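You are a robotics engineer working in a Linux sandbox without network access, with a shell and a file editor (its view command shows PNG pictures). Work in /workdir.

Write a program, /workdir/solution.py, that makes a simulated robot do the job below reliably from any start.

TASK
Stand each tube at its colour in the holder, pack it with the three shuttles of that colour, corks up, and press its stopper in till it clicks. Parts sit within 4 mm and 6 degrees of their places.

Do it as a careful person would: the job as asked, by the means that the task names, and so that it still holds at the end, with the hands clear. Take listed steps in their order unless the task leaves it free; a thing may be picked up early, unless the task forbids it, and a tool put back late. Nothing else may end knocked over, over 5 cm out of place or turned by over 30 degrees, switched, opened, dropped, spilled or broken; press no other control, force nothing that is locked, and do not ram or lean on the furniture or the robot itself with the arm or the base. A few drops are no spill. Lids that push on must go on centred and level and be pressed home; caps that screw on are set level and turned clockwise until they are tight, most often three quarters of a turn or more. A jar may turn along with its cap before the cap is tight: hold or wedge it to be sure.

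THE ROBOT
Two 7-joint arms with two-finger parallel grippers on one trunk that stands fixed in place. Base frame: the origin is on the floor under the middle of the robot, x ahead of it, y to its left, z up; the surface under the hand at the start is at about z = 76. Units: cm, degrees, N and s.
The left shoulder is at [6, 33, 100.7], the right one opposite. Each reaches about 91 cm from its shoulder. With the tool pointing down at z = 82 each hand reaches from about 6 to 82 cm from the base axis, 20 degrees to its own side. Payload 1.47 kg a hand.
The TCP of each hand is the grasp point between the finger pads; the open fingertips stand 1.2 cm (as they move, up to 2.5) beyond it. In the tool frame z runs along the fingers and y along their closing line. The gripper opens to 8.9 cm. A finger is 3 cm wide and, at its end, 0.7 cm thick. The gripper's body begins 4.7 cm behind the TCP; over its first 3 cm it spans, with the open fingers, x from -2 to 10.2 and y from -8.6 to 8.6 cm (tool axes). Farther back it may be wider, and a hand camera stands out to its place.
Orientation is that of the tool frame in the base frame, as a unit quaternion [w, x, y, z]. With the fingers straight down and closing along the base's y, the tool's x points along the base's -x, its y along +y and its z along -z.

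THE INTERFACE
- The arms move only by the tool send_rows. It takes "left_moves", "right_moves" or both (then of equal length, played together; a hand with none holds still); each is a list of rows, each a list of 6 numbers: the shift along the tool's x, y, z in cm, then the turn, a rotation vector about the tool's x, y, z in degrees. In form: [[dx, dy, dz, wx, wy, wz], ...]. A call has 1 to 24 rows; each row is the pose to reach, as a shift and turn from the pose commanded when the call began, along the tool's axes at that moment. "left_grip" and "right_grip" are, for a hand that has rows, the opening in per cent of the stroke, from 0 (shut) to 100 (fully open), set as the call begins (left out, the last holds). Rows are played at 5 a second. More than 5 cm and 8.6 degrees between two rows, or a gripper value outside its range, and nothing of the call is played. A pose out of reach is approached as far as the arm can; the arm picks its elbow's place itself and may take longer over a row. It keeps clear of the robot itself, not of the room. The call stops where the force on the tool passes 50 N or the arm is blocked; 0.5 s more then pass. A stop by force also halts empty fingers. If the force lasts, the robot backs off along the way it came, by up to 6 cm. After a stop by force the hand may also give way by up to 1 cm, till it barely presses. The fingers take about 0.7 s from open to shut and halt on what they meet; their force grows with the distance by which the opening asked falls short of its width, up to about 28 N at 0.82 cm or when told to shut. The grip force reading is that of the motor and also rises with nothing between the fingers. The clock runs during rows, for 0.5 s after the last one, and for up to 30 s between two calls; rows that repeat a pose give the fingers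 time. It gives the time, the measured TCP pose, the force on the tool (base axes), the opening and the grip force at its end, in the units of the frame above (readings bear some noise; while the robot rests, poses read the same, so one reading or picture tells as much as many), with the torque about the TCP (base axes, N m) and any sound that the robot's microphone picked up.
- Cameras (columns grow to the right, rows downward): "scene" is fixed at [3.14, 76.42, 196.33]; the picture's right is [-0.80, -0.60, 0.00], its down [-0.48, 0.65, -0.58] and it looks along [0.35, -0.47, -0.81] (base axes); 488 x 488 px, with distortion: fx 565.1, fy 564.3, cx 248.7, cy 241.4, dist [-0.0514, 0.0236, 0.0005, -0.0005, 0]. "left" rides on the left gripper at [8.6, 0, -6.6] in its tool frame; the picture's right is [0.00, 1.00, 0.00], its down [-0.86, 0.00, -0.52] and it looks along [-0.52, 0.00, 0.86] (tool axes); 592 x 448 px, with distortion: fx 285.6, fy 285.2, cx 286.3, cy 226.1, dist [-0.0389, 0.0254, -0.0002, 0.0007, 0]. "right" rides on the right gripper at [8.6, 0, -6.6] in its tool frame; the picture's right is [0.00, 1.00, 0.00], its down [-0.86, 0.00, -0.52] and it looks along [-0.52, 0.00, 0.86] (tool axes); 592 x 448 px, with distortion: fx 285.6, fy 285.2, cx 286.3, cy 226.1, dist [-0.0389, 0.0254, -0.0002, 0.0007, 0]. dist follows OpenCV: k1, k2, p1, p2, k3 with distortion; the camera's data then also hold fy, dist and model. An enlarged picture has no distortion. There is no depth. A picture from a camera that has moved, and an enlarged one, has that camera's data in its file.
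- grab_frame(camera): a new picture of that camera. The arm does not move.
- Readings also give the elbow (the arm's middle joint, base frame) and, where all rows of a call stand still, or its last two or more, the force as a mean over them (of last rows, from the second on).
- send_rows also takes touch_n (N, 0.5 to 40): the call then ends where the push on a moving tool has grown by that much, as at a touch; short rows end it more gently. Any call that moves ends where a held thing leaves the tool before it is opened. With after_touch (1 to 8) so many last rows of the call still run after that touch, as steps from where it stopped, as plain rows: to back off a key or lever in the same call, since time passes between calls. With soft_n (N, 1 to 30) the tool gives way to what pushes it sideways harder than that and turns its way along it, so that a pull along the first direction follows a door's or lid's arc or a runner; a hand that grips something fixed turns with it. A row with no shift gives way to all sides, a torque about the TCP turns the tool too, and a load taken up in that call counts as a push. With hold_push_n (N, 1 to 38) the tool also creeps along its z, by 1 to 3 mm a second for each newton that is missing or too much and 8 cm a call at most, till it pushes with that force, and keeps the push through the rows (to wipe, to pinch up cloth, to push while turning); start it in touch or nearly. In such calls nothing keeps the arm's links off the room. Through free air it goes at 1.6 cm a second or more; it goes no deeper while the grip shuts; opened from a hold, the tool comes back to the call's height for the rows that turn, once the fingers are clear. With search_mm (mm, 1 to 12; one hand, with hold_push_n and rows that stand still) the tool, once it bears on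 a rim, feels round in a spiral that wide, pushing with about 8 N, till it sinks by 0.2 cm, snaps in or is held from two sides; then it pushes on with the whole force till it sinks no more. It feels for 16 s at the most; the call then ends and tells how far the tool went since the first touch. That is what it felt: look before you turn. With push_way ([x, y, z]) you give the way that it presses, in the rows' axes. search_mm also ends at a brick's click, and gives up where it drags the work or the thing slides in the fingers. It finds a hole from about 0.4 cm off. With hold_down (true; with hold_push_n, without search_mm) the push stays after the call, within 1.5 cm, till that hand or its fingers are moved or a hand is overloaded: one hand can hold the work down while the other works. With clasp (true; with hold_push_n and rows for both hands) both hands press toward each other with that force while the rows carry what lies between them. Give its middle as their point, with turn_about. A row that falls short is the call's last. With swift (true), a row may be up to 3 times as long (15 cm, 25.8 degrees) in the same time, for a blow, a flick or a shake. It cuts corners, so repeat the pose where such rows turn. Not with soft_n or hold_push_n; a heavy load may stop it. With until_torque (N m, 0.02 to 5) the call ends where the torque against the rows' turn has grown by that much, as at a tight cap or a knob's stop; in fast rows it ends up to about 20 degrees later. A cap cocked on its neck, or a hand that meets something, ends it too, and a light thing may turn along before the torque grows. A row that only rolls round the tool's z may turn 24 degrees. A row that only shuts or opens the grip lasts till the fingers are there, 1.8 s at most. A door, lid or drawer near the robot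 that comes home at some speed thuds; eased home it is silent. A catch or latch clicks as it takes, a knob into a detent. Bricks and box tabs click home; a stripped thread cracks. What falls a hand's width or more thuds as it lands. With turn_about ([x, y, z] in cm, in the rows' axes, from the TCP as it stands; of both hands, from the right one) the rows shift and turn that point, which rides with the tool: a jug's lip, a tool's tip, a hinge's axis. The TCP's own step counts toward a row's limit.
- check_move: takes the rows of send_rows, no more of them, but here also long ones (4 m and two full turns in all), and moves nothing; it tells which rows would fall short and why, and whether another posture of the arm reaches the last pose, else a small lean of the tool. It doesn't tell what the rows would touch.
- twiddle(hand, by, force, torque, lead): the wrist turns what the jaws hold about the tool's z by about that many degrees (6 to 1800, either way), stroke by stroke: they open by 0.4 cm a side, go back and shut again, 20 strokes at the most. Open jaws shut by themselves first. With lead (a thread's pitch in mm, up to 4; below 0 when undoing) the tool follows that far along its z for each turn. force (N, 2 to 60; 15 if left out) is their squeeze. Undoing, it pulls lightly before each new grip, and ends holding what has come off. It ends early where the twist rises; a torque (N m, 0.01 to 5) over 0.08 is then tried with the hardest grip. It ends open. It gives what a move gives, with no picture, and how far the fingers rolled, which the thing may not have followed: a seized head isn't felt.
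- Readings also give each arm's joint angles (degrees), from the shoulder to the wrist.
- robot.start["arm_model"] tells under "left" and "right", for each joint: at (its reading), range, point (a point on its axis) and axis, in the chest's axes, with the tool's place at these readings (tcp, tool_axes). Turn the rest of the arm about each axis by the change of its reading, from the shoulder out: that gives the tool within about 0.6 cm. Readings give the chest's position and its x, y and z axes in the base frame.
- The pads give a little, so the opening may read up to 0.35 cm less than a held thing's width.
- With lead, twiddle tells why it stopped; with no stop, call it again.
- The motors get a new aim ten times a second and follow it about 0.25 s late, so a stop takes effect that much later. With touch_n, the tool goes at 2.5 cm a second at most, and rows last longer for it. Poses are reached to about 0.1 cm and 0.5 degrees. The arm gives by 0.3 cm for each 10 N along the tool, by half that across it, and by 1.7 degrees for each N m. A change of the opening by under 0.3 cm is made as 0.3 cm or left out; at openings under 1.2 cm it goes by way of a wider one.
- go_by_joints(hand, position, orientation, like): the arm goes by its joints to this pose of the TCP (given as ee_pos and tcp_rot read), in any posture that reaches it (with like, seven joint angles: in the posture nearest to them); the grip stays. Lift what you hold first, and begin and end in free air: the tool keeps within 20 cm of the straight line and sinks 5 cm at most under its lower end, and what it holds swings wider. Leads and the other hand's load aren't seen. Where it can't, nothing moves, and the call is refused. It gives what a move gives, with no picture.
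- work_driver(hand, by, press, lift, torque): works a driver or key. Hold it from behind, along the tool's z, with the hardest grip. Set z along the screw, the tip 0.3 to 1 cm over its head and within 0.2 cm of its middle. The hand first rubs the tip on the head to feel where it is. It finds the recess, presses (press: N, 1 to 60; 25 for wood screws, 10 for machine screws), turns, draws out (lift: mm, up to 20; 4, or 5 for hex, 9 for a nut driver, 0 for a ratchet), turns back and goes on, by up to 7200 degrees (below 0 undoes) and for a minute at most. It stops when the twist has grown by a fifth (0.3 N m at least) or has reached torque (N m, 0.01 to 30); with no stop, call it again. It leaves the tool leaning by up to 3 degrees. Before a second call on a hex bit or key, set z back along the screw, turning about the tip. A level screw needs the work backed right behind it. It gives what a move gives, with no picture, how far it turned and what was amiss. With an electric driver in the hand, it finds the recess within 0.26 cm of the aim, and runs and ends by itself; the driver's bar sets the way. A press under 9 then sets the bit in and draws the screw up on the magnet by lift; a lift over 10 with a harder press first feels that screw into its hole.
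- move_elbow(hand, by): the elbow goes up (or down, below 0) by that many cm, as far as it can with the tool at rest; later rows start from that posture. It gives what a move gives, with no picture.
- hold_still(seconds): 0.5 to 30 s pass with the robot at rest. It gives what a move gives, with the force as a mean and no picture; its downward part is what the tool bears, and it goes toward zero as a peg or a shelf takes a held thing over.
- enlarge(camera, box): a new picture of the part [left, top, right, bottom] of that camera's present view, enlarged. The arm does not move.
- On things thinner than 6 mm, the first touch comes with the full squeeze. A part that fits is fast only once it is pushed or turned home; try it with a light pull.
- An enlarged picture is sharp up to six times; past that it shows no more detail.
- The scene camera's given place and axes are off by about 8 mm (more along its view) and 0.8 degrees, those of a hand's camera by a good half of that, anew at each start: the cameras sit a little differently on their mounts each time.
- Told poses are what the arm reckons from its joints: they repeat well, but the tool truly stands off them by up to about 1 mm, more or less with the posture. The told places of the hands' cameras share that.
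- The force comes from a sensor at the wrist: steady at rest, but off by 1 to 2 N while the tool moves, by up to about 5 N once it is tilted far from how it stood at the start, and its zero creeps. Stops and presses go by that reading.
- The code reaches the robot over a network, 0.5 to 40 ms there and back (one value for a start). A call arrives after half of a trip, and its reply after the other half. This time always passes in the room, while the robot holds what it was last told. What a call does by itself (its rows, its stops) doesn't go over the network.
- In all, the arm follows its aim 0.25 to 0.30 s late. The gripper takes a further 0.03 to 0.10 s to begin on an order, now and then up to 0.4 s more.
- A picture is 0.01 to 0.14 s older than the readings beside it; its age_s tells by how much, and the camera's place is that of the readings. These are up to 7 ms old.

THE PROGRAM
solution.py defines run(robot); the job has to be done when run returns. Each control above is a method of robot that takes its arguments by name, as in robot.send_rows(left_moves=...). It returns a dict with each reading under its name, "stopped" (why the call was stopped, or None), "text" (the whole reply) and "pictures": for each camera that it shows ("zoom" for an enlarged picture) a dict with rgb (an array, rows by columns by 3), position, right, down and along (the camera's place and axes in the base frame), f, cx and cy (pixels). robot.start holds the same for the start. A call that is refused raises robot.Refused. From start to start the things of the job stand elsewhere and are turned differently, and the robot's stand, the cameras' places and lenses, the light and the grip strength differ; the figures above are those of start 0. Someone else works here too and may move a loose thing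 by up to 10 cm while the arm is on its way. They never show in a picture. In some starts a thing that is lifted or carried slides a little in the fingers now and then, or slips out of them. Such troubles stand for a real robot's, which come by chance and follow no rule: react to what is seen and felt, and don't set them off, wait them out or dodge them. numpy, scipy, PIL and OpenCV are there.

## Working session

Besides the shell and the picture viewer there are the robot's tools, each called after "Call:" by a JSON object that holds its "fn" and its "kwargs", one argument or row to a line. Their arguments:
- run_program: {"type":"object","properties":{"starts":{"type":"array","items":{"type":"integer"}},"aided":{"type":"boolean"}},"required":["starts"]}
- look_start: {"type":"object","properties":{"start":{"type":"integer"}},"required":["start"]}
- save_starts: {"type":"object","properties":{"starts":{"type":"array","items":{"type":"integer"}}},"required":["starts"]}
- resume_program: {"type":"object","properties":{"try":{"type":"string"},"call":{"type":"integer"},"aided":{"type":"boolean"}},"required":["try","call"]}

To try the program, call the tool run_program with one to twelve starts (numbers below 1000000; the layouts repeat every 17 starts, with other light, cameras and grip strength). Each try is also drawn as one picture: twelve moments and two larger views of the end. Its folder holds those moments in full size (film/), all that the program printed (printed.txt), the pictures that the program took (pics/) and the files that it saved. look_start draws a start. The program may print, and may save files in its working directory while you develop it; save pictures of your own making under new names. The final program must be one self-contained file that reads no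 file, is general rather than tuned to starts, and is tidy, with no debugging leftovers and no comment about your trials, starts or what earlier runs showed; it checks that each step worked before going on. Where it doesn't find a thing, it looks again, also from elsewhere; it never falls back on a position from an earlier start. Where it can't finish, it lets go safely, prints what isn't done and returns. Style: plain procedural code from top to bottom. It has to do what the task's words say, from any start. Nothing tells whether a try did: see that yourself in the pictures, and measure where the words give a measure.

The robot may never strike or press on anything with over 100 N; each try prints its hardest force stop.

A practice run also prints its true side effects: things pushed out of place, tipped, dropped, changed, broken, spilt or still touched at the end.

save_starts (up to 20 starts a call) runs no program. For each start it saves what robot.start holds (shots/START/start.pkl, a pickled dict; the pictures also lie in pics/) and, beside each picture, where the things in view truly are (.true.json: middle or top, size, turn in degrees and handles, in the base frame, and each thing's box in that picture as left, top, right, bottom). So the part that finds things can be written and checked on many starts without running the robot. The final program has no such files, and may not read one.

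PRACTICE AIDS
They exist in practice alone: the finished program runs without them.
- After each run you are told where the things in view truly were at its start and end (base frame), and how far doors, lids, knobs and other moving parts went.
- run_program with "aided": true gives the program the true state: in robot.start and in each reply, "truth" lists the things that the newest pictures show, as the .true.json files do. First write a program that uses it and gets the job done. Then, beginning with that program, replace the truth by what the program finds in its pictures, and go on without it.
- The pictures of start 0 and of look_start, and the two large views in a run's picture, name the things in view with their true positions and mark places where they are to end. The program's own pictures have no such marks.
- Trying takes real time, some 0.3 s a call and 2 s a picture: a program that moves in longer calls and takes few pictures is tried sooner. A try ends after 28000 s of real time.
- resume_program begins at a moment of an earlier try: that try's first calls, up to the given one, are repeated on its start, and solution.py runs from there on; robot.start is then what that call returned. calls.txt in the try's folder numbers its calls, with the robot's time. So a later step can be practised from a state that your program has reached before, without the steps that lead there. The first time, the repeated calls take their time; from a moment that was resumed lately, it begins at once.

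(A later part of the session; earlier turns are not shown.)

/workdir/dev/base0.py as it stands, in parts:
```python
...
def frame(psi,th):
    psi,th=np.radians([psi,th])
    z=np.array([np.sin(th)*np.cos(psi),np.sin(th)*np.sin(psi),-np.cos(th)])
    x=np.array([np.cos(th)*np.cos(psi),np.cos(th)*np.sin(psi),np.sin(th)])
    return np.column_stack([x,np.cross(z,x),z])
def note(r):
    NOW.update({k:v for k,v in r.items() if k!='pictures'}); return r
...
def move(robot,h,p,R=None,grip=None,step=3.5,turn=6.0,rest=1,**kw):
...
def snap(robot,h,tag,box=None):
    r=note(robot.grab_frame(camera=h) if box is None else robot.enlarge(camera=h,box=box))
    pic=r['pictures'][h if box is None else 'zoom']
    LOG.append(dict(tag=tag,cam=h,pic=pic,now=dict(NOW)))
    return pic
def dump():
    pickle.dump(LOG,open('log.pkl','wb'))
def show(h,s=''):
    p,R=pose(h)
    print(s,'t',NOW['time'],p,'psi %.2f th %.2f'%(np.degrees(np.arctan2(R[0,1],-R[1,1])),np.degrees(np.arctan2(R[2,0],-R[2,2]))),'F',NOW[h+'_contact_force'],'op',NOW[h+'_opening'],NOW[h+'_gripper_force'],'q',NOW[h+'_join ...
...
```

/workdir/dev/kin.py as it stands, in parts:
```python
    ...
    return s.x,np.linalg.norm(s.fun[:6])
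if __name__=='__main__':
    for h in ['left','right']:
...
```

Call:
{"fn": "run_program", "kwargs": {
  "starts": [3],
  "aided": true
}}

```text
start 3: the program ran to its end; ended at 87 s after 83 calls; force stops 0; side effects: none; picture: runs/004_start3/film.png
truly, at the start (base frame, cm): tube holder middle [65.2, 3.8, 77.8], turned 175.0 degrees; short green tube middle [69.2, 21.3, 84.4], turned -90.0 degrees; green-band shuttle middle [60.1, -23.3, 81.1], turned 92.0 degrees; green-band shuttle middle [68.5, -38.5, 81.1], turned 92.0 degrees; green-band shuttle middle [76.0, -30.5, 81.1], turned 92.0 degrees; short blue tube middle [69.0, 40.3, 84.4], turned -90.0 degrees; blue-band shuttle middle [60.4, -31.0, 81.1], turned 92.0 degrees; blue-band shuttle middle [67.9, -23.0, 81.1], turned 92.0 degrees; blue-band shuttle middle [76.3, -38.3, 81.1], turned 92.0 degrees; short red tube middle [69.1, 30.8, 84.4], turned -90.0 degrees; red-band shuttle middle [55.6, -40.6, 80.9], turned 61.0 degrees; red-band shuttle middle [68.2, -30.8, 81.1], turned 92.0 degrees; red-band shuttle middle [75.7, -22.7, 81.1], turned 92.0 degrees; white tube stopper middle [56.0, 41.9, 78.0], turned -4.0 degrees; white tube stopper middle [60.4, 30.7, 78.0], turned 90.0 degrees; white tube stopper middle [58.8, 21.2, 78.0], turned 16.0 degrees
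truly, at the end (base frame, cm): tube holder middle [65.2, 3.8, 77.8], turned 175.0 degrees; short green tube middle [69.2, 21.3, 84.4], turned -90.0 degrees; green-band shuttle middle [60.1, -23.3, 81.1], turned 92.0 degrees; green-band shuttle middle [68.5, -38.5, 81.1], turned 92.0 degrees; green-band shuttle middle [76.0, -30.5, 81.1], turned 92.0 degrees; short blue tube middle [69.0, 40.3, 84.4], turned -90.0 degrees; blue-band shuttle middle [60.4, -31.0, 81.1], turned 92.0 degrees; blue-band shuttle middle [67.9, -23.0, 81.1], turned 92.0 degrees; blue-band shuttle middle [76.3, -38.3, 81.1], turned 92.0 degrees; short red tube middle [69.1, 30.8, 84.4], turned -90.0 degrees; red-band shuttle middle [55.6, -40.6, 80.9], turned 61.0 degrees; red-band shuttle middle [68.2, -30.8, 81.1], turned 92.0 degrees; red-band shuttle middle [75.7, -22.7, 81.1], turned 92.0 degrees; white tube stopper middle [56.0, 41.9, 78.0], turned -4.0 degrees; white tube stopper middle [60.4, 30.7, 78.0], turned 90.0 degrees; white tube stopper middle [58.8, 21.2, 78.0], turned 16.0 degrees
 0.2, -0.1] op 8.88 0.2 q [0.7, -14.7, 9.3, 131.7, -5.1, 33.0, 14.2]
arrive t 61.1 [ 55.97 -15.02 104.01] psi -0.03 th 29.80 F [-0.2, -0.2, 0.1] op 8.88 0.1 q [2.1, -9.1, 19.9, 124.8, -13.3, 36.8, 31.3]
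  still t 62.2 [ 55.93 -14.96 104.04] psi 0.11 th 29.80 F [0.0, 0.4, -0.1] op 8.88 0.0 q [2.2, -9.1, 19.8, 124.8, -13.1, 36.7, 31.1]
  still t 63.2 [ 55.93 -14.97 104.03] psi 0.11 th 29.80 F [0.1, 0.4, -0.2] op 8.88 0.1 q [2.2, -9.1, 19.8, 124.8, -13.1, 36.7, 31.1]
arrive t 65.0 [ 52.08 -19.97 104.  ] psi 35.27 th 30.21 F [-0.3, 0.5, -0.3] op 8.88 0.1 q [15.3, -18.9, -2.7, 134.8, 16.9, 37.0, -33.8]
  still t 66.0 [ 52.08 -19.99 103.98] psi 35.14 th 30.08 F [-0.2, 0.5, -0.5] op 8.88 0.1 q [15.2, -18.9, -2.6, 134.8, 16.8, 37.1, -33.6]
  still t 67.1 [ 52.08 -19.99 103.98] psi 35.14 th 30.08 F [-0.3, 0.5, -0.5] op 8.88 0.2 q [15.2, -18.9, -2.6, 134.8, 16.8, 37.1, -33.6]
arrive t 70.1 [ 51.97 -20.02 103.96] psi -34.99 th 29.82 F [-0.2, 0.4, -0.2] op 8.88 0.0 q [-15.2, -15.4, 37.4, 125.3, -19.6, 51.9, 67.8]
  still t 71.1 [ 51.96 -20.02 103.96] psi -34.96 th 29.79 F [-0.1, 0.5, -0.1] op 8.88 0.1 q [-15.2, -15.4, 37.3, 125.3, -19.6, 51.9, 67.6]
arrive t 73.3 [ 44.03 -19.94 104.1 ] psi -0.12 th 5.04 F [-0.1, 0.6, -0.3] op 8.88 0.0 q [-1.9, -20.0, 18.8, 124.9, 5.1, 69.3, 14.6]
  still t 74.4 [ 44.06 -19.95 104.09] psi -0.24 th 5.04 F [-0.2, 0.5, -0.3] op 8.88 0.1 q [-2.0, -20.0, 18.9, 124.9, 5.0, 69.3, 14.7]
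arrive t 76.4 [ 59.97 -19.91 103.99] psi 0.26 th 44.67 F [-0.4, 0.3, -0.1] op 8.88 0.0 q [-16.4, -9.9, 29.2, 133.5, -23.9, 12.5, 35.5]
  still t 77.4 [ 59.94 -20.   103.94] psi 0.40 th 44.77 F [-0.3, 0.2, -0.1] op 8.88 0.1 q [-16.4, -10.0, 29.2, 133.7, -24.0, 12.3, 35.6]
arrive t 79.6 [ 63.95 -29.91 103.94] psi -0.03 th 29.91 F [-0.4, 0.2, -0.3] op 8.88 0.0 q [-12.9, -0.4, 16.3, 117.1, -3.2, 33.5, 5.7]
  still t 80.6 [ 63.95 -29.92 103.94] psi -0.03 th 29.91 F [-0.3, 0.3, -0.2] op 8.88 0.0 q [-12.9, -0.4, 16.3, 117.1, -3.2, 33.4, 5.7]
arrive t 82.6 [ 64.03 -30.16 112.04] psi -0.14 th 35.17 F [0.2, 0.1, -0.3] op 8.88 0.0 q [-12.7, -5.2, 15.4, 111.9, -0.8, 38.0, 3.6]
  still t 83.6 [ 64.03 -30.15 112.03] psi -0.11 th 35.17 F [0.1, 0.2, -0.4] op 8.88 0.1 q [-12.7, -5.2, 15.4, 111.9, -0.8, 38.0, 3.6]
arrive t 85.6 [ 62.08  -7.95 102.  ] psi 19.82 th 35.00 F [0.0, -0.1, -0.3] op 8.88 0.1 q [-0.7, 5.9, 25.6, 116.4, -12.2, 23.8, 13.8]
  still t 86.7 [ 62.06  -7.94 101.99] psi 19.86 th 35.02 F [-0.1, 0.2, -0.4] op 8.88 0.1 q [-0.8, 5.8, 25.6, 116.5, -11.9, 23.7, 13.6]
```

```bash
cd /workdir; ls runs/004_start3; grep -v "still\|arrive" runs/004_start3/printed.txt; cat > dev/mont.py <<'E'
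import sys,pickle,numpy as np,cv2
def mont(ims,out,cols=3,scale=1.0,labels=None):
    H=max(i.shape[0] for i in ims); W=max(i.shape[1] for i in ims)
    L=[]
    for k,i in enumerate(ims):
        if i.ndim==2: i=np.dstack([i]*3)
        i=np.ascontiguousarray(np.pad(i,((0,H-i.shape[0]),(0,W-i.shape[1]),(0,0))))
        if scale!=1: i=cv2.resize(i,None,fx=scale,fy=scale,interpolation=cv2.INTER_AREA if scale<1 else cv2.INTER_CUBIC)
        if labels: cv2.putText(i,str(labels[k]),(4,16),0,0.5,(255,255,0),1,cv2.LINE_AA)
        L.append(i)
    while len(L)%cols: L.append(L[0]*0)
    cv2.imwrite(out,np.vstack([np.hstack(L[i:i+cols]) for i in range(0,len(L),cols)])[...,::-1])
if __name__=='__main__':
    L=pickle.load(open(sys.argv[1]+'/log.pkl','rb'))
    idx=eval(sys.argv[2]); cols=int(sys.argv[3]) if len(sys.argv)>3 else 3; sc=float(sys.argv[4]) if len(sys.argv)>4 else 1
    mont([L[i]['pic']['rgb'] for i in idx],'/workdir/view/a.png',cols,sc,[f"{i} {L[i]['tag']}" for i in idx])
E
python3 dev/mont.py runs/004_start3 "[0,3,7,9,11,15,19,23,25]"
```

```text
calls.txt
film
film.png
log.pkl
pics
printed.txt
solution.py
joints t 3.7 [ 48.    27.99 108.  ] psi 0.09 th 19.81 F [-0.1, 0.0, 0.2] op 8.88 0.0 q [3.6, -26.3, 3.6, 130.0, -0.8, 56.6, 7.6]
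None
joints t 7.0 [ 47.96 -27.98 107.99] psi -0.04 th 19.81 F [-0.1, 0.3, -0.1] op 8.88 0.2 q [3.1, -26.4, 4.2, 130.1, -0.9, 56.6, 7.6]
None
grip100 t 45.2 [ 56.02  19.99 102.01] psi 0.05 th 29.91 F [0.0, 0.4, 0.3] op 8.88 0.0 q [9.6, -10.8, 6.7, 130.9, -12.9, 31.6, 25.9]
grip80 t 46.8 [ 56.01  19.98 102.01] psi 0.03 th 30.27 F [0.1, 0.3, 0.1] op 7.07 0.0 q [9.4, -10.8, 7.0, 130.9, -13.8, 31.5, 26.5]
grip50 t 48.4 [ 55.99  20.04 101.98] psi 0.11 th 29.55 F [0.1, 0.3, 0.2] op 4.48 0.0 q [9.6, -10.7, 6.7, 130.5, -12.9, 32.3, 25.7]
grip30 t 50.0 [ 56.02  19.99 102.01] psi -0.55 th 30.27 F [0.0, -0.1, 0.4] op 2.69 0.2 q [9.5, -10.9, 6.8, 131.0, -13.3, 31.3, 25.7]
grip0 t 51.6 [ 56.01  20.01 102.  ] psi 0.41 th 29.91 F [0.3, 0.3, 0.4] op 0.0 22.7 q [9.5, -10.8, 6.8, 130.9, -13.1, 31.7, 26.3]
```

View /workdir/view/a.png

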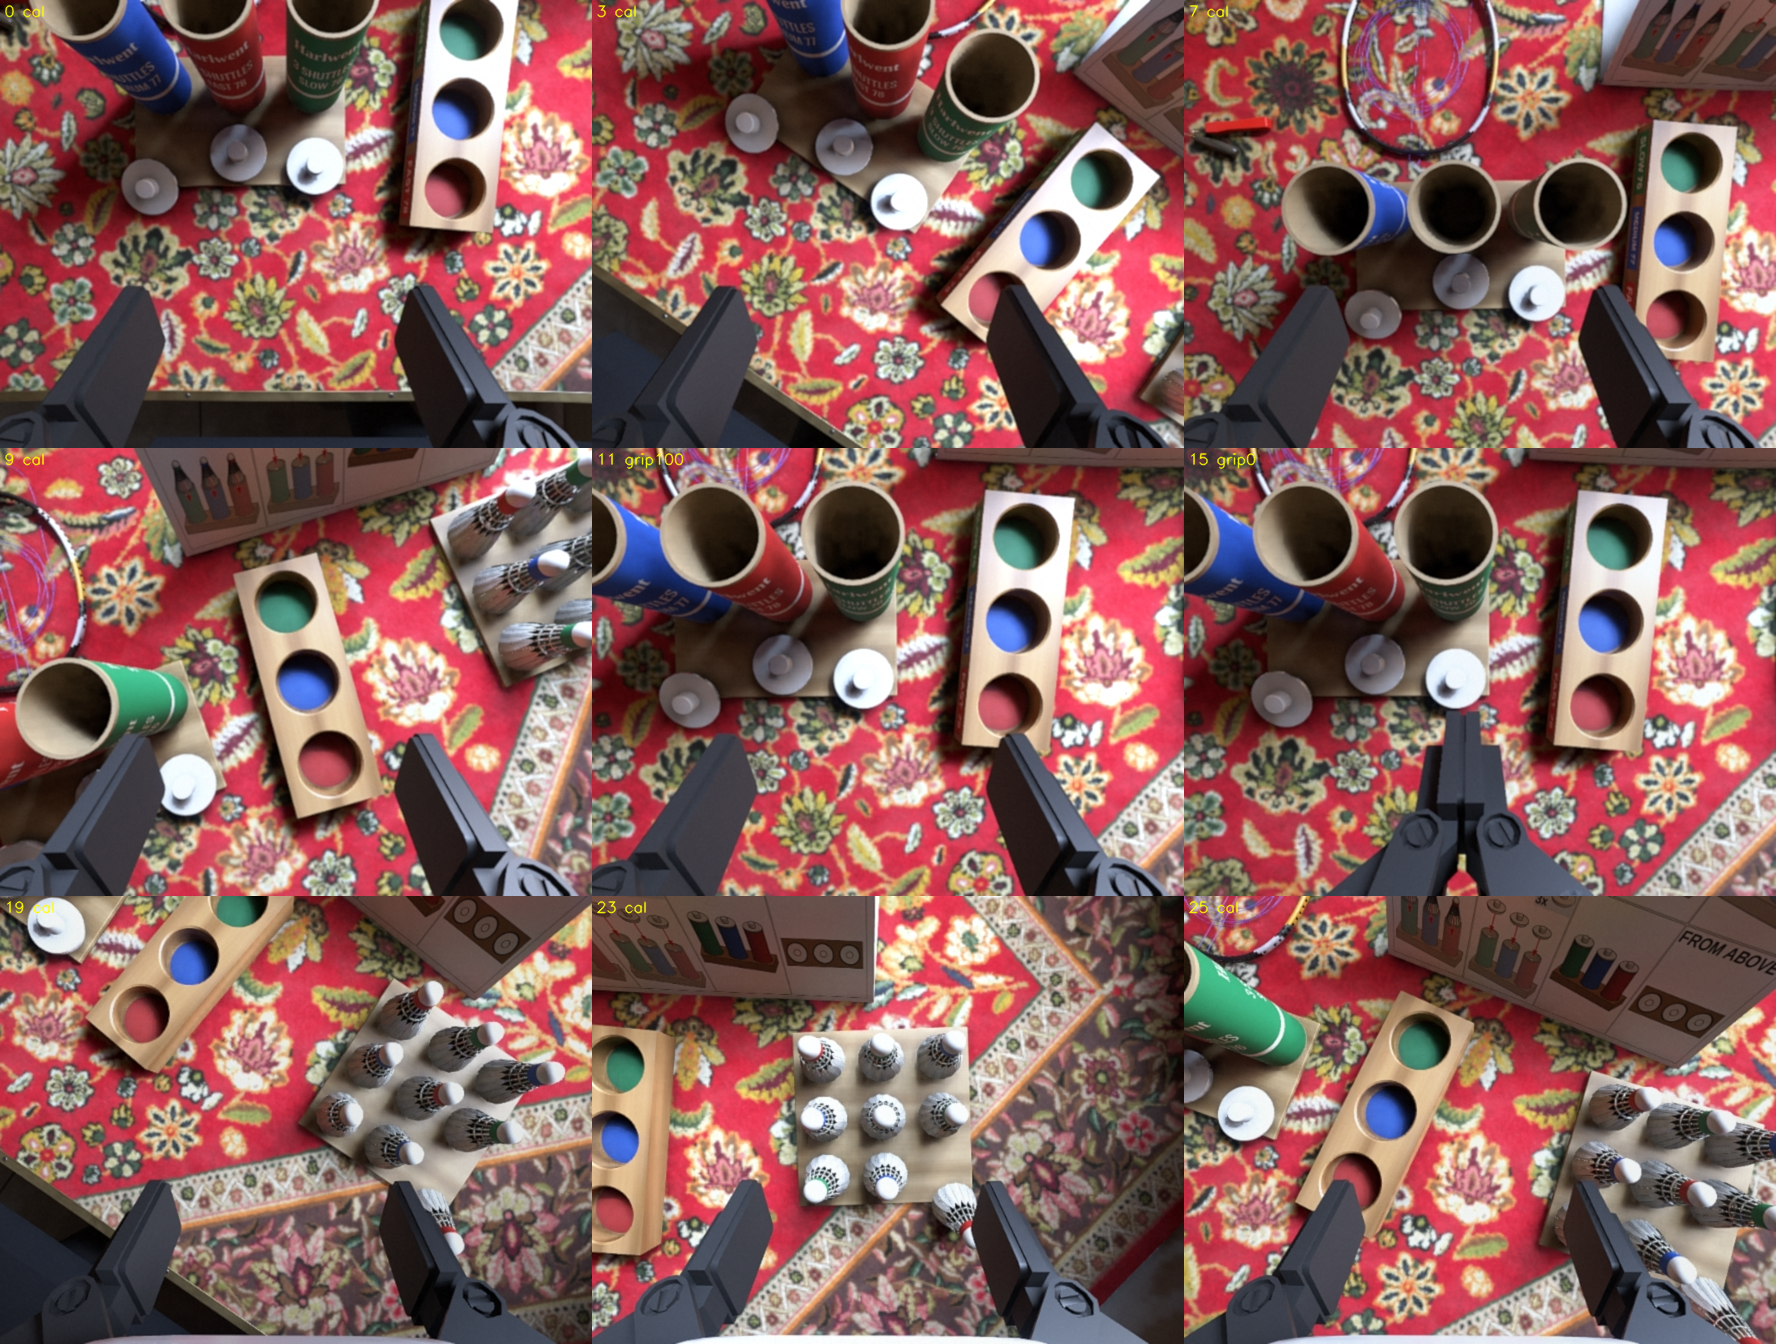

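```bash
cd /workdir/dev; cat > cal0.py <<'E'
import pickle,numpy as np,cv2,sys,time
from scipy.spatial.transform import Rotation as Rot
from scipy.optimize import least_squares
def axes(p):
    A=np.column_stack([p['right'],p['down'],p['along']]); u,s,v=np.linalg.svd(A); return u@v
def norm(p,uv):
    K=np.array([[p['f'],0,p['cx']],[0,p.get('fy',p['f']),p['cy']],[0,0,1]])
    n=cv2.undistortPoints(np.array(uv,float).reshape(-1,1,2),K,np.array(p.get('dist',np.zeros(5)),float)).reshape(-1,2)
    return np.c_[n,np.ones(len(n))]
def onplane(p,n,x,h):
    A=axes(p); c=p['position']+A@x[:3]; d=n@(A@Rot.from_rotvec(x[3:6]).as_matrix()).T
    return c+d*((h-c[2])/d[:,2])[:,None]
def calibrate(pics,verbose=True,free=False):
    sift=cv2.SIFT_create(1500,contrastThreshold=0.02)
    F=[]
    for p in pics:
        k,d=sift.detectAndCompute(cv2.cvtColor(p['rgb'],cv2.COLOR_RGB2GRAY),None)
        F.append((norm(p,[a.pt for a in k]),d))
    pairs=[]
    for i in range(len(pics)):
        for j in range(i):
            m=[a for a,b in cv2.BFMatcher().knnMatch(F[i][1],F[j][1],k=2) if a.distance<0.75*b.distance]
            a=F[i][0][[q.queryIdx for q in m]]; b=F[j][0][[q.trainIdx for q in m]]
            e=np.linalg.norm(onplane(pics[i],a,np.zeros(6),76)-onplane(pics[j],b,np.zeros(6),76),axis=1)
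            a,b=a[e<2.5],b[e<2.5]
            if len(a)<20: continue
            H,ok=cv2.findHomography(a[:,:2],b[:,:2],cv2.RANSAC,1.0/285); ok=ok.ravel()>0
            pairs.append((i,j,a[ok],b[ok]))
    N=len(pics)
    def res(x):
        dx=np.zeros((N,6)) if not free else x[7:].reshape(N,6)
        r=[(onplane(pics[i],a,x[:6]+dx[i],x[6])-onplane(pics[j],b,x[:6]+dx[j],x[6]))[:,:2].ravel() for i,j,a,b in pairs]
        if free: r.append((dx/[.05,.05,.05,.001,.001,.001]).ravel()*0.05)
        return np.concatenate(r)
    s=least_squares(res,np.r_[np.zeros(6),76,np.zeros(6*N if free else 0)],loss='soft_l1',f_scale=0.05)
    if verbose: print('t',s.x[:3].round(3),'r',np.degrees(s.x[3:6]).round(3),'h',s.x[6].round(3),'rms',np.sqrt(np.mean(s.fun**2)).round(4),'n',len(s.fun)//2)
    if free: print((s.x[7:].reshape(N,6)*[1,1,1,57.3,57.3,57.3]).round(3))
    return s.x
if __name__=='__main__':
    L=pickle.load(open(sys.argv[1]+'/log.pkl','rb'))
    for h in ['left','right']:
        pics=[l['pic'] for l in L if l['cam']==h and l['tag']=='cal']
        t=time.time(); calibrate(pics); print(time.time()-t)
        for sub in ([0,1,2,3,4,5,6],[3,4,5,6],[1,3,4,7,8,9],[0,2,3,6,9],[1,4,5,8]):
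            calibrate([pics[i] for i in sub])
        calibrate(pics,free=True)
        for l in [l for l in L if l['cam']==h and l['tag']=='cal'][:4]:
            w,x,y,z=l['now'][h+'_tcp_rot']; R=Rot.from_quat([x,y,z,w]).as_matrix()
            print(R.T@(l['pic']['position']-l['now'][h+'_ee_pos']),(R.T@axes(l['pic'])).round(4).T.ravel())
E
python3 cal0.py ../runs/004_start3
```

```text
t [0.215 0.104 0.712] r [-0.209  0.199  0.068] h 76.161 rms 0.0341 n 18457
3.0555851459503174
t [0.228 0.093 0.715] r [-0.218  0.179  0.077] h 76.169 rms 0.0355 n 10095
t [0.223 0.164 0.575] r [-0.196  0.182  0.135] h 76.72 rms 0.0333 n 2421
t [0.198 0.108 0.678] r [-0.204  0.202  0.014] h 76.197 rms 0.0286 n 6159
t [0.183 0.111 0.792] r [-0.166  0.194  0.026] h 76.019 rms 0.033 n 4263
t [0.275 0.106 0.747] r [-0.24   0.201  0.125] h 76.121 rms 0.026 n 2368
t [  2.288   7.156 -12.41 ] r [-0.244  0.197  0.007] h 117.508 rms 0.0998 n 18487
[[ 3.722e+00 -6.089e+00 -6.500e-02  1.700e-02  1.000e-03 -4.000e-03]
 [ 3.733e+00  3.100e-02  9.700e-02  8.000e-03  1.800e-02  8.000e-03]
 [-3.680e+00  1.900e-02  4.300e-02 -4.000e-03 -3.000e-03  7.000e-03]
 [-8.490e-01 -1.896e+00  3.200e-02 -9.000e-03 -3.900e-02  1.000e-02]
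 [-4.600e-02 -4.466e+00 -1.400e-02 -5.000e-03  1.200e-02 -1.300e-02]
 [-6.500e-02  6.000e-03 -3.200e-01  2.000e-03  7.000e-03 -1.300e-02]
 [ 2.700e-02 -2.398e+00 -9.800e-01 -2.000e-03  3.000e-03  2.200e-02]
 [ 7.630e+00  5.934e+00  2.090e-01  1.000e-03 -4.000e-03  7.000e-03]
 [ 7.509e+00  4.675e+00  5.363e+00 -1.200e-02 -4.000e-03 -1.000e-03]
 [-5.699e+00  4.546e+00 -2.062e+00  4.000e-03  2.000e-03 -2.400e-02]]
[ 8.62116012  0.09803991 -6.76730274] [-7.000e-04  1.000e+00 -1.000e-04 -8.561e-01 -7.000e-04 -5.168e-01
 -5.168e-01 -3.000e-04  8.561e-01]
[ 8.63896952  0.09795845 -6.77477009] [ 8.00e-04  1.00e+00  7.00e-04 -8.56e-01  1.00e-03 -5.17e-01 -5.17e-01
 -2.00e-04  8.56e-01]
[ 8.61893322  0.10064316 -6.74235575] [-2.000e-04  1.000e+00  9.000e-04 -8.562e-01  3.000e-04 -5.167e-01
 -5.167e-01 -9.000e-04  8.562e-01]
[ 8.60300675  0.0754327  -6.79328969] [ 1.00e-04  1.00e+00 -3.00e-04 -8.56e-01 -1.00e-04 -5.17e-01 -5.17e-01
  3.00e-04  8.56e-01]
t [ 0.356 -0.195 -1.051] r [ 0.038 -0.104 -0.143] h 75.972 rms 0.0338 n 16551
3.440671920776367
t [ 0.327 -0.188 -1.053] r [ 0.048 -0.069 -0.173] h 75.965 rms 0.0295 n 8564
t [ 0.304 -0.172 -1.056] r [ 0.072 -0.039 -0.18 ] h 75.97 rms 0.0297 n 1980
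t [ 0.36  -0.219 -0.835] r [ 0.019 -0.11  -0.115] h 75.732 rms 0.0305 n 5644
t [ 0.333 -0.17  -1.073] r [ 0.074 -0.059 -0.172] h 76.015 rms 0.0317 n 3758
t [ 0.307 -0.158 -1.146] r [ 0.071 -0.123 -0.11 ] h 76.232 rms 0.0285 n 2120
t [ -0.544   6.404 -12.4  ] r [ 0.027 -0.087 -0.183] h 116.353 rms 0.1041 n 16581
[[-3.686e+00 -5.804e+00 -6.100e-02  1.000e-03 -7.000e-03  1.600e-02]
 [-3.757e+00 -3.000e-03  1.200e-01 -9.000e-03  2.000e-03  1.900e-02]
 [ 3.714e+00  1.370e-01  1.290e-01 -1.800e-02 -3.000e-03 -2.200e-02]
 [ 3.700e-02 -3.258e+00 -2.000e-02  3.200e-02 -1.000e-02  1.800e-02]
 [ 1.350e-01 -2.474e+00  1.900e-02 -4.000e-03  2.800e-02  1.000e-03]
 [ 1.050e-01  6.000e-03 -4.110e-01  4.000e-03  1.000e-03 -1.600e-02]
 [-2.400e-02 -2.199e+00 -9.010e-01 -9.000e-03  1.300e-02  1.200e-02]
 [-7.327e+00  5.992e+00  1.230e-01 -1.700e-02 -1.200e-02 -0.000e+00]
 [-7.493e+00  4.674e+00  5.335e+00  1.800e-02 -6.000e-03 -1.700e-02]
 [ 5.790e+00  5.105e+00 -2.108e+00  5.000e-03 -3.000e-03 -1.000e-02]]
[ 8.58476604 -0.02365473 -6.62146   ] [ 0.000e+00  1.000e+00  6.000e-04 -8.562e-01  4.000e-04 -5.166e-01
 -5.166e-01 -5.000e-04  8.562e-01]
[ 8.61388953 -0.03677507 -6.64627375] [ 1.000e-03  1.000e+00  2.000e-04 -8.564e-01  9.000e-04 -5.163e-01
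 -5.163e-01  3.000e-04  8.564e-01]
[ 8.60782555 -0.01677244 -6.64051639] [ 1.000e-04  1.000e+00  6.000e-04 -8.559e-01  4.000e-04 -5.172e-01
 -5.172e-01 -5.000e-04  8.559e-01]
[ 8.59001345 -0.0481273  -6.61580325] [ 1.000e-04  1.000e+00 -1.000e-04 -8.561e-01  1.000e-04 -5.168e-01
 -5.168e-01  2.000e-04  8.561e-01]
```

```bash
cd /workdir/dev; cat > geo.py <<'E'
import pickle,numpy as np,cv2,sys,time
from scipy.spatial.transform import Rotation as Rot
from scipy.optimize import least_squares
from cal0 import axes,norm,onplane
from mont import mont
def calibrate(pics,hw=0.05):
    sift=cv2.SIFT_create(1500,contrastThreshold=0.02)
    F=[]
    for p in pics:
        k,d=sift.detectAndCompute(cv2.cvtColor(p['rgb'],cv2.COLOR_RGB2GRAY),None)
        F.append((norm(p,[np.array(a.pt)-0.25 for a in k]),d))
    pairs=[]
    for i in range(len(pics)):
        for j in range(i):
            m=[a for a,b in cv2.BFMatcher().knnMatch(F[i][1],F[j][1],k=2) if a.distance<0.75*b.distance]
            a=F[i][0][[q.queryIdx for q in m]]; b=F[j][0][[q.trainIdx for q in m]]
            e=np.linalg.norm(onplane(pics[i],a,np.zeros(6),76)-onplane(pics[j],b,np.zeros(6),76),axis=1)
            a,b=a[e<2.5],b[e<2.5]
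            if len(a)<20: continue
            H,ok=cv2.findHomography(a[:,:2],b[:,:2],cv2.RANSAC,1.0/285); ok=ok.ravel()>0
            pairs.append((i,j,a[ok],b[ok]))
    def res(x):
        r=[(onplane(pics[i],a,x,x[6])-onplane(pics[j],b,x,x[6]))[:,:2].ravel() for i,j,a,b in pairs]
        return np.concatenate(r)*38/(114-x[6]-x[2])
    s=least_squares(lambda x:res(np.r_[x,76] if hw else x),np.r_[np.zeros(6),[] if hw else 76],loss='soft_l1',f_scale=0.05)
    print('t',s.x[:3].round(3),'r',np.degrees(s.x[3:6]).round(3),'h',s.x[6:].round(3),'rms',np.sqrt(np.mean(s.fun**2)).round(4),'n',len(s.fun)//2)
    return s.x
def view(p,x):
    A=axes(p)
    return dict(c=p['position']+A@x[:3],A=A@Rot.from_rotvec(x[3:6]).as_matrix(),f=p['f'],fy=p.get('fy',p['f']),cx=p['cx'],cy=p['cy'],dist=np.array(p.get('dist',np.zeros(5)),float),rgb=p['rgb'])
def project(v,P):
    q=(np.asarray(P,float)-v['c'])@v['A']; x=q[...,0]/q[...,2]; y=q[...,1]/q[...,2]
    k1,k2,p1,p2,k3=v['dist']; r=x*x+y*y; g=1+k1*r+k2*r*r+k3*r**3
    return np.stack([v['f']*(x*g+2*p1*x*y+p2*(r+2*x*x))+v['cx'],v['fy']*(y*g+p1*(r+2*y*y)+2*p2*x*y)+v['cy']],-1)
def rect(v,c,half,res):
    s=np.arange(-half,half+1e-6,res)
    P=np.stack(np.broadcast_arrays(c[0]-s[:,None],c[1]-s[None,:],c[2]),-1)
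    uv=project(v,P).astype(np.float32)
    return cv2.remap(v['rgb'],uv[...,0],uv[...,1],cv2.INTER_CUBIC)
def circle(c,r,axis=(0,0,1),n=90):
    a=np.array(axis,float); a/=np.linalg.norm(a); u=np.cross(a,[0,1,0.01]); u/=np.linalg.norm(u); w=np.cross(a,u)
    t=np.linspace(0,2*np.pi,n,endpoint=False)
    return np.array(c)+r*(np.cos(t)[:,None]*u+np.sin(t)[:,None]*w)
def draw(im,v,P,col=(255,255,0),s=1):
    for u in project(v,P):
        cv2.circle(im,tuple(np.round(((u+0.5)*s-0.5)*16).astype(int)),8,col,-1,cv2.LINE_AA,4)
if __name__=='__main__':
    L=pickle.load(open('../runs/004_start3/log.pkl','rb'))
    X={}
    for h in ['left','right']:
        pics=[l['pic'] for l in L if l['cam']==h and l['tag']=='cal']
        calibrate(pics,0); X[h]=calibrate(pics)
    pickle.dump(X,open('x3.pkl','wb'))
    ims=[]
    for i in (9,25):
        v=view(L[i]['pic'],X[L[i]['cam']]); im=rect(v,[65.2,3.8,79.6],16,0.04)
        for k in (-1,0,1):
            c=np.array([65.2,3.8])+k*9.2*np.array([np.cos(np.radians(175)),np.sin(np.radians(175))])
            for P in circle([*c,0],3.65,n=40): cv2.circle(im,(int(round(400-(P[1]-3.8)/0.04)),int(round(400-(P[0]-65.2)/0.04))),1,(255,255,0),-1)
        ims.append(im)
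    for i in (7,11):
        v=view(L[i]['pic'],X[L[i]['cam']]); im=rect(v,[69.1,30.8,92],16,0.04)
        for c in ([69.2,21.3],[69.1,30.8],[69,40.3]):
            for P in circle([*c,0],3.5,n=40): cv2.circle(im,(int(round(400-(P[1]-30.8)/0.04)),int(round(400-(P[0]-69.1)/0.04))),1,(255,255,0),-1)
        ims.append(im)
    mont(ims,'../view/a.png',2,0.8)
E
python3 geo.py
```

```text
t [0.245 0.135 0.709] r [-0.211  0.203  0.067] h [76.159] rms 0.0347 n 18452
t [0.251 0.11  0.81 ] r [-0.226  0.19   0.07 ] h [] rms 0.0386 n 18452
t [ 0.386 -0.164 -1.058] r [ 0.033 -0.099 -0.15 ] h [75.981] rms 0.033 n 16550
t [ 0.386 -0.161 -1.07 ] r [ 0.035 -0.098 -0.15 ] h [] rms 0.033 n 16550
```

View /workdir/view/a.png

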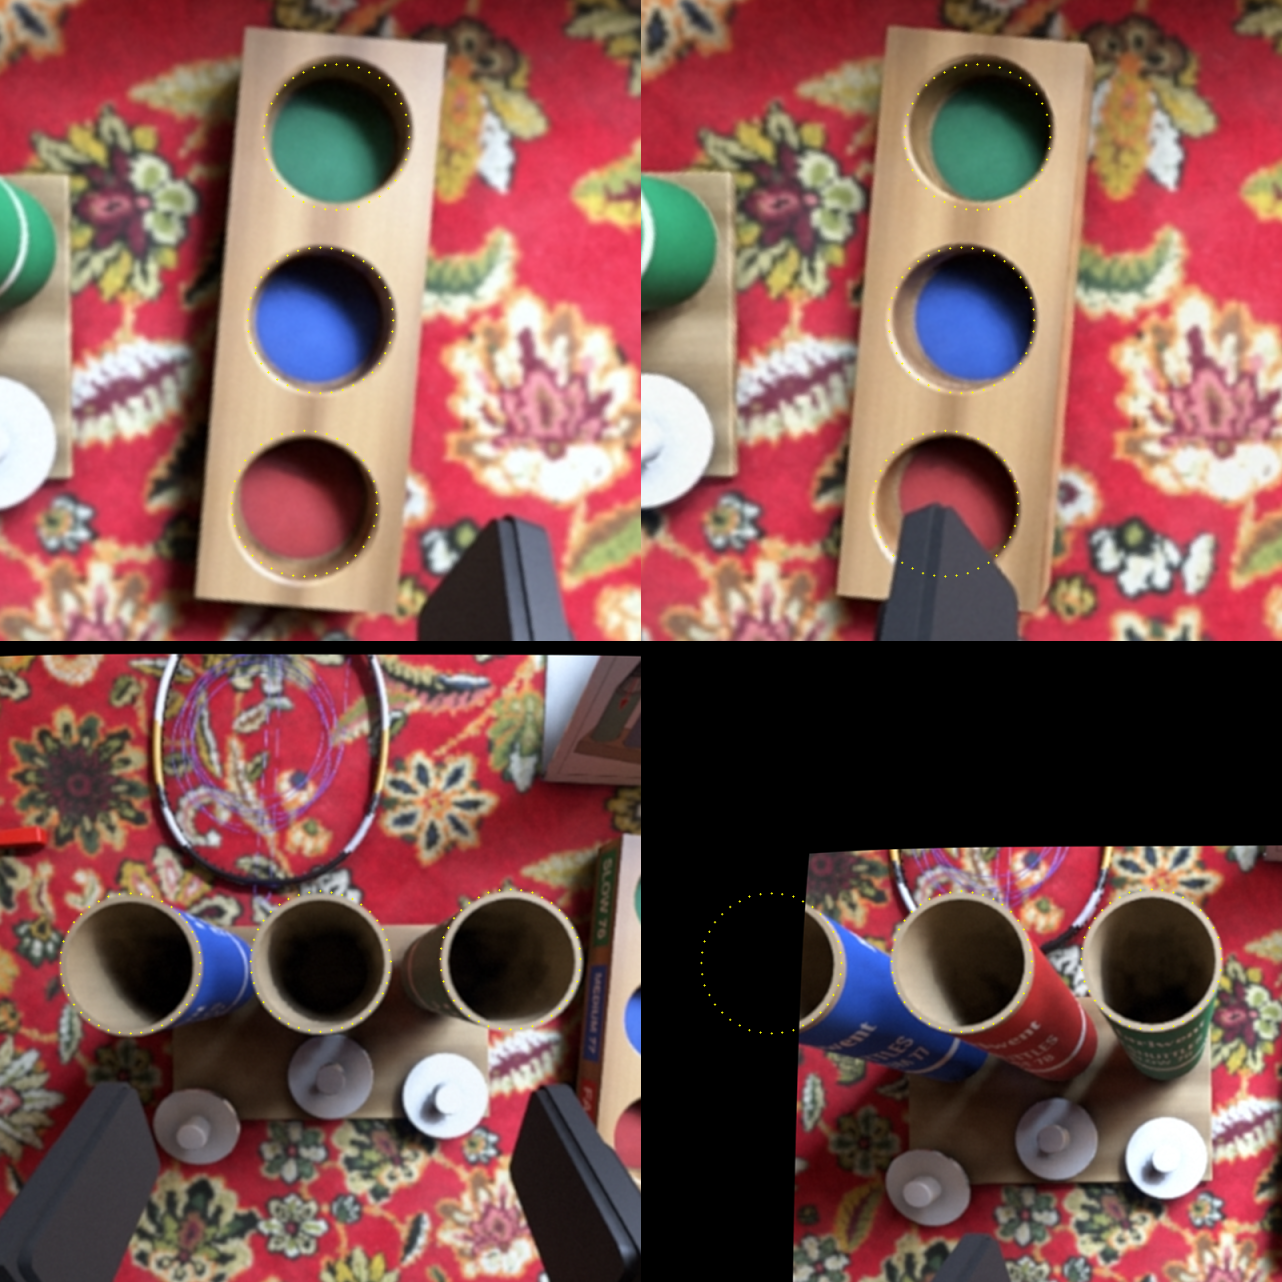

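```bash
cd /workdir/dev; cat > ex2.py <<'E'
def run(robot):
    note(robot.start)
    for h,s in (('left',1),('right',-1)):
        r=note(robot.go_by_joints(hand=h,position=[48,28*s,108],orientation=[float(v) for v in np.roll(Rot.from_matrix(frame(0,20)).as_quat(),1)],like=[5,-20,0,125,0,50,0]))
    move(robot,'left',[50,12,98],frame(0,0))
    move(robot,'right',[52,-25,108],frame(45,60))
    move(robot,'right',[50,-15,103],frame(88,100))
    show('right')
    for g in (30,):
        move(robot,'left',[50,12,98],frame(0,0),grip=g,rest=3)
        snap(robot,'right','side'); 
        snap(robot,'right','sidez',[200,130,400,330]); 
    for g in (30,85):
        move(robot,'left',[50,12,98],frame(90,0),grip=g,rest=3)
        show('left')
        snap(robot,'right','front'); 
        snap(robot,'right','frontz',[200,130,400,330]); 
    dump()
E
cat base0.py ex2.py > ../solution.py
```

```text
(no output)
```

Call:
{"fn": "run_program", "kwargs": {
  "starts": [3],
  "aided": true
}}

```text
start 3: the program ran to its end; ended at 22 s after 14 calls; force stops 0; side effects: none; picture: runs/005_start3/film.png
truly, at the start (base frame, cm): tube holder middle [65.2, 3.8, 77.8], turned 175.0 degrees; short green tube middle [69.2, 21.3, 84.4], turned -90.0 degrees; green-band shuttle middle [60.1, -23.3, 81.1], turned 92.0 degrees; green-band shuttle middle [68.5, -38.5, 81.1], turned 92.0 degrees; green-band shuttle middle [76.0, -30.5, 81.1], turned 92.0 degrees; short blue tube middle [69.0, 40.3, 84.4], turned -90.0 degrees; blue-band shuttle middle [60.4, -31.0, 81.1], turned 92.0 degrees; blue-band shuttle middle [67.9, -23.0, 81.1], turned 92.0 degrees; blue-band shuttle middle [76.3, -38.3, 81.1], turned 92.0 degrees; short red tube middle [69.1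, 30.8, 84.4], turned -90.0 degrees; red-band shuttle middle [55.6, -40.6, 80.9], turned 61.0 degrees; red-band shuttle middle [68.2, -30.8, 81.1], turned 92.0 degrees; red-band shuttle middle [75.7, -22.7, 81.1], turned 92.0 degrees; white tube stopper middle [56.0, 41.9, 78.0], turned -4.0 degrees; white tube stopper middle [60.4, 30.7, 78.0], turned 90.0 degrees; white tube stopper middle [58.8, 21.2, 78.0], turned 16.0 degrees
truly, at the end (base frame, cm): tube holder middle [65.2, 3.8, 77.8], turned 175.0 degrees; short green tube middle [69.2, 21.3, 84.4], turned -90.0 degrees; green-band shuttle middle [60.1, -23.3, 81.1], turned 92.0 degrees; green-band shuttle middle [68.5, -38.5, 81.1], turned 92.0 degrees; green-band shuttle middle [76.0, -30.5, 81.1], turned 92.0 degrees; short blue tube middle [69.0, 40.3, 84.4], turned -90.0 degrees; blue-band shuttle middle [60.4, -31.0, 81.1], turned 92.0 degrees; blue-band shuttle middle [67.9, -23.0, 81.1], turned 92.0 degrees; blue-band shuttle middle [76.3, -38.3, 81.1], turned 92.0 degrees; short red tube middle [69.1, 30.8, 84.4], turned -90.0 degrees; red-band shuttle middle [55.6, -40.6, 80.9], turned 61.0 degrees; red-band shuttle middle [68.2, -30.8, 81.1], turned 92.0 degrees; red-band shuttle middle [75.7, -22.7, 81.1], turned 92.0 degrees; white tube stopper middle [56.0, 41.9, 78.0], turned -4.0 degrees; white tube stopper middle [60.4, 30.7, 78.0], turned 90.0 degrees; white tube stopper middle [58.8, 21.2, 78.0], turned 16.0 degrees
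 t 14.4 [ 49.97 -14.92 103.02] psi 87.86 th 100.28 F [0.4, 0.6, -0.4] op 8.88 0.0 q [96.9, -82.2, -91.1, 134.7, 29.0, 40.2, -113.0]
 t 20.2 [50.04 12.06 98.02] psi 90.16 th 0.32 F [-0.1, 0.0, 0.2] op 2.64 0.1 q [11.8, 3.1, 14.1, 111.2, -1.1, 65.9, 116.4]
 t 21.6 [49.98 11.96 98.02] psi 90.16 th -0.16 F [0.0, 0.2, 0.2] op 7.52 0.0 q [11.7, 3.1, 14.1, 111.2, -0.6, 65.9, 116.1]
```

```bash
cd /workdir/dev; cat > t1.py <<'E'
from geo import *
L=pickle.load(open('../runs/005_start3/log.pkl','rb')); X=pickle.load(open('x3.pkl','rb'))
ims=[]
for i,(lo,hi,half,res) in zip((0,2,3),((-4,22,12,0.04),(-4,22,12,0.04),(-3,8,6,0.017))):
    l=L[i]; v=view(l['pic'],X['right']); p=np.array(l['now']['left_ee_pos'])
    a=np.arange(-half,half,res); b=np.arange(hi,lo,-res)
    P=np.stack(np.broadcast_arrays(p[0]+a[None,:],p[1]-(1.5 if i else 1.6),p[2]+b[:,None]),-1)
    uv=project(v,P).astype(np.float32); im=cv2.remap(v['rgb'],uv[...,0],uv[...,1],cv2.INTER_CUBIC)
    im=(255*(im/255)**0.55).astype(np.uint8)
    st=2 if res>0.03 else 1
    for x in range(-half,half+1,st):
        for z in range(lo,hi+1,st):
            cv2.circle(im,(int((x+half)/res),int((hi-z)/res)),3 if x==0 or z==0 else 1,(255,255,0),-1)
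    ims.append(im)
mont(ims,'../view/a.png',3,1)
E
python3 t1.py
```

```text
(no output)
```

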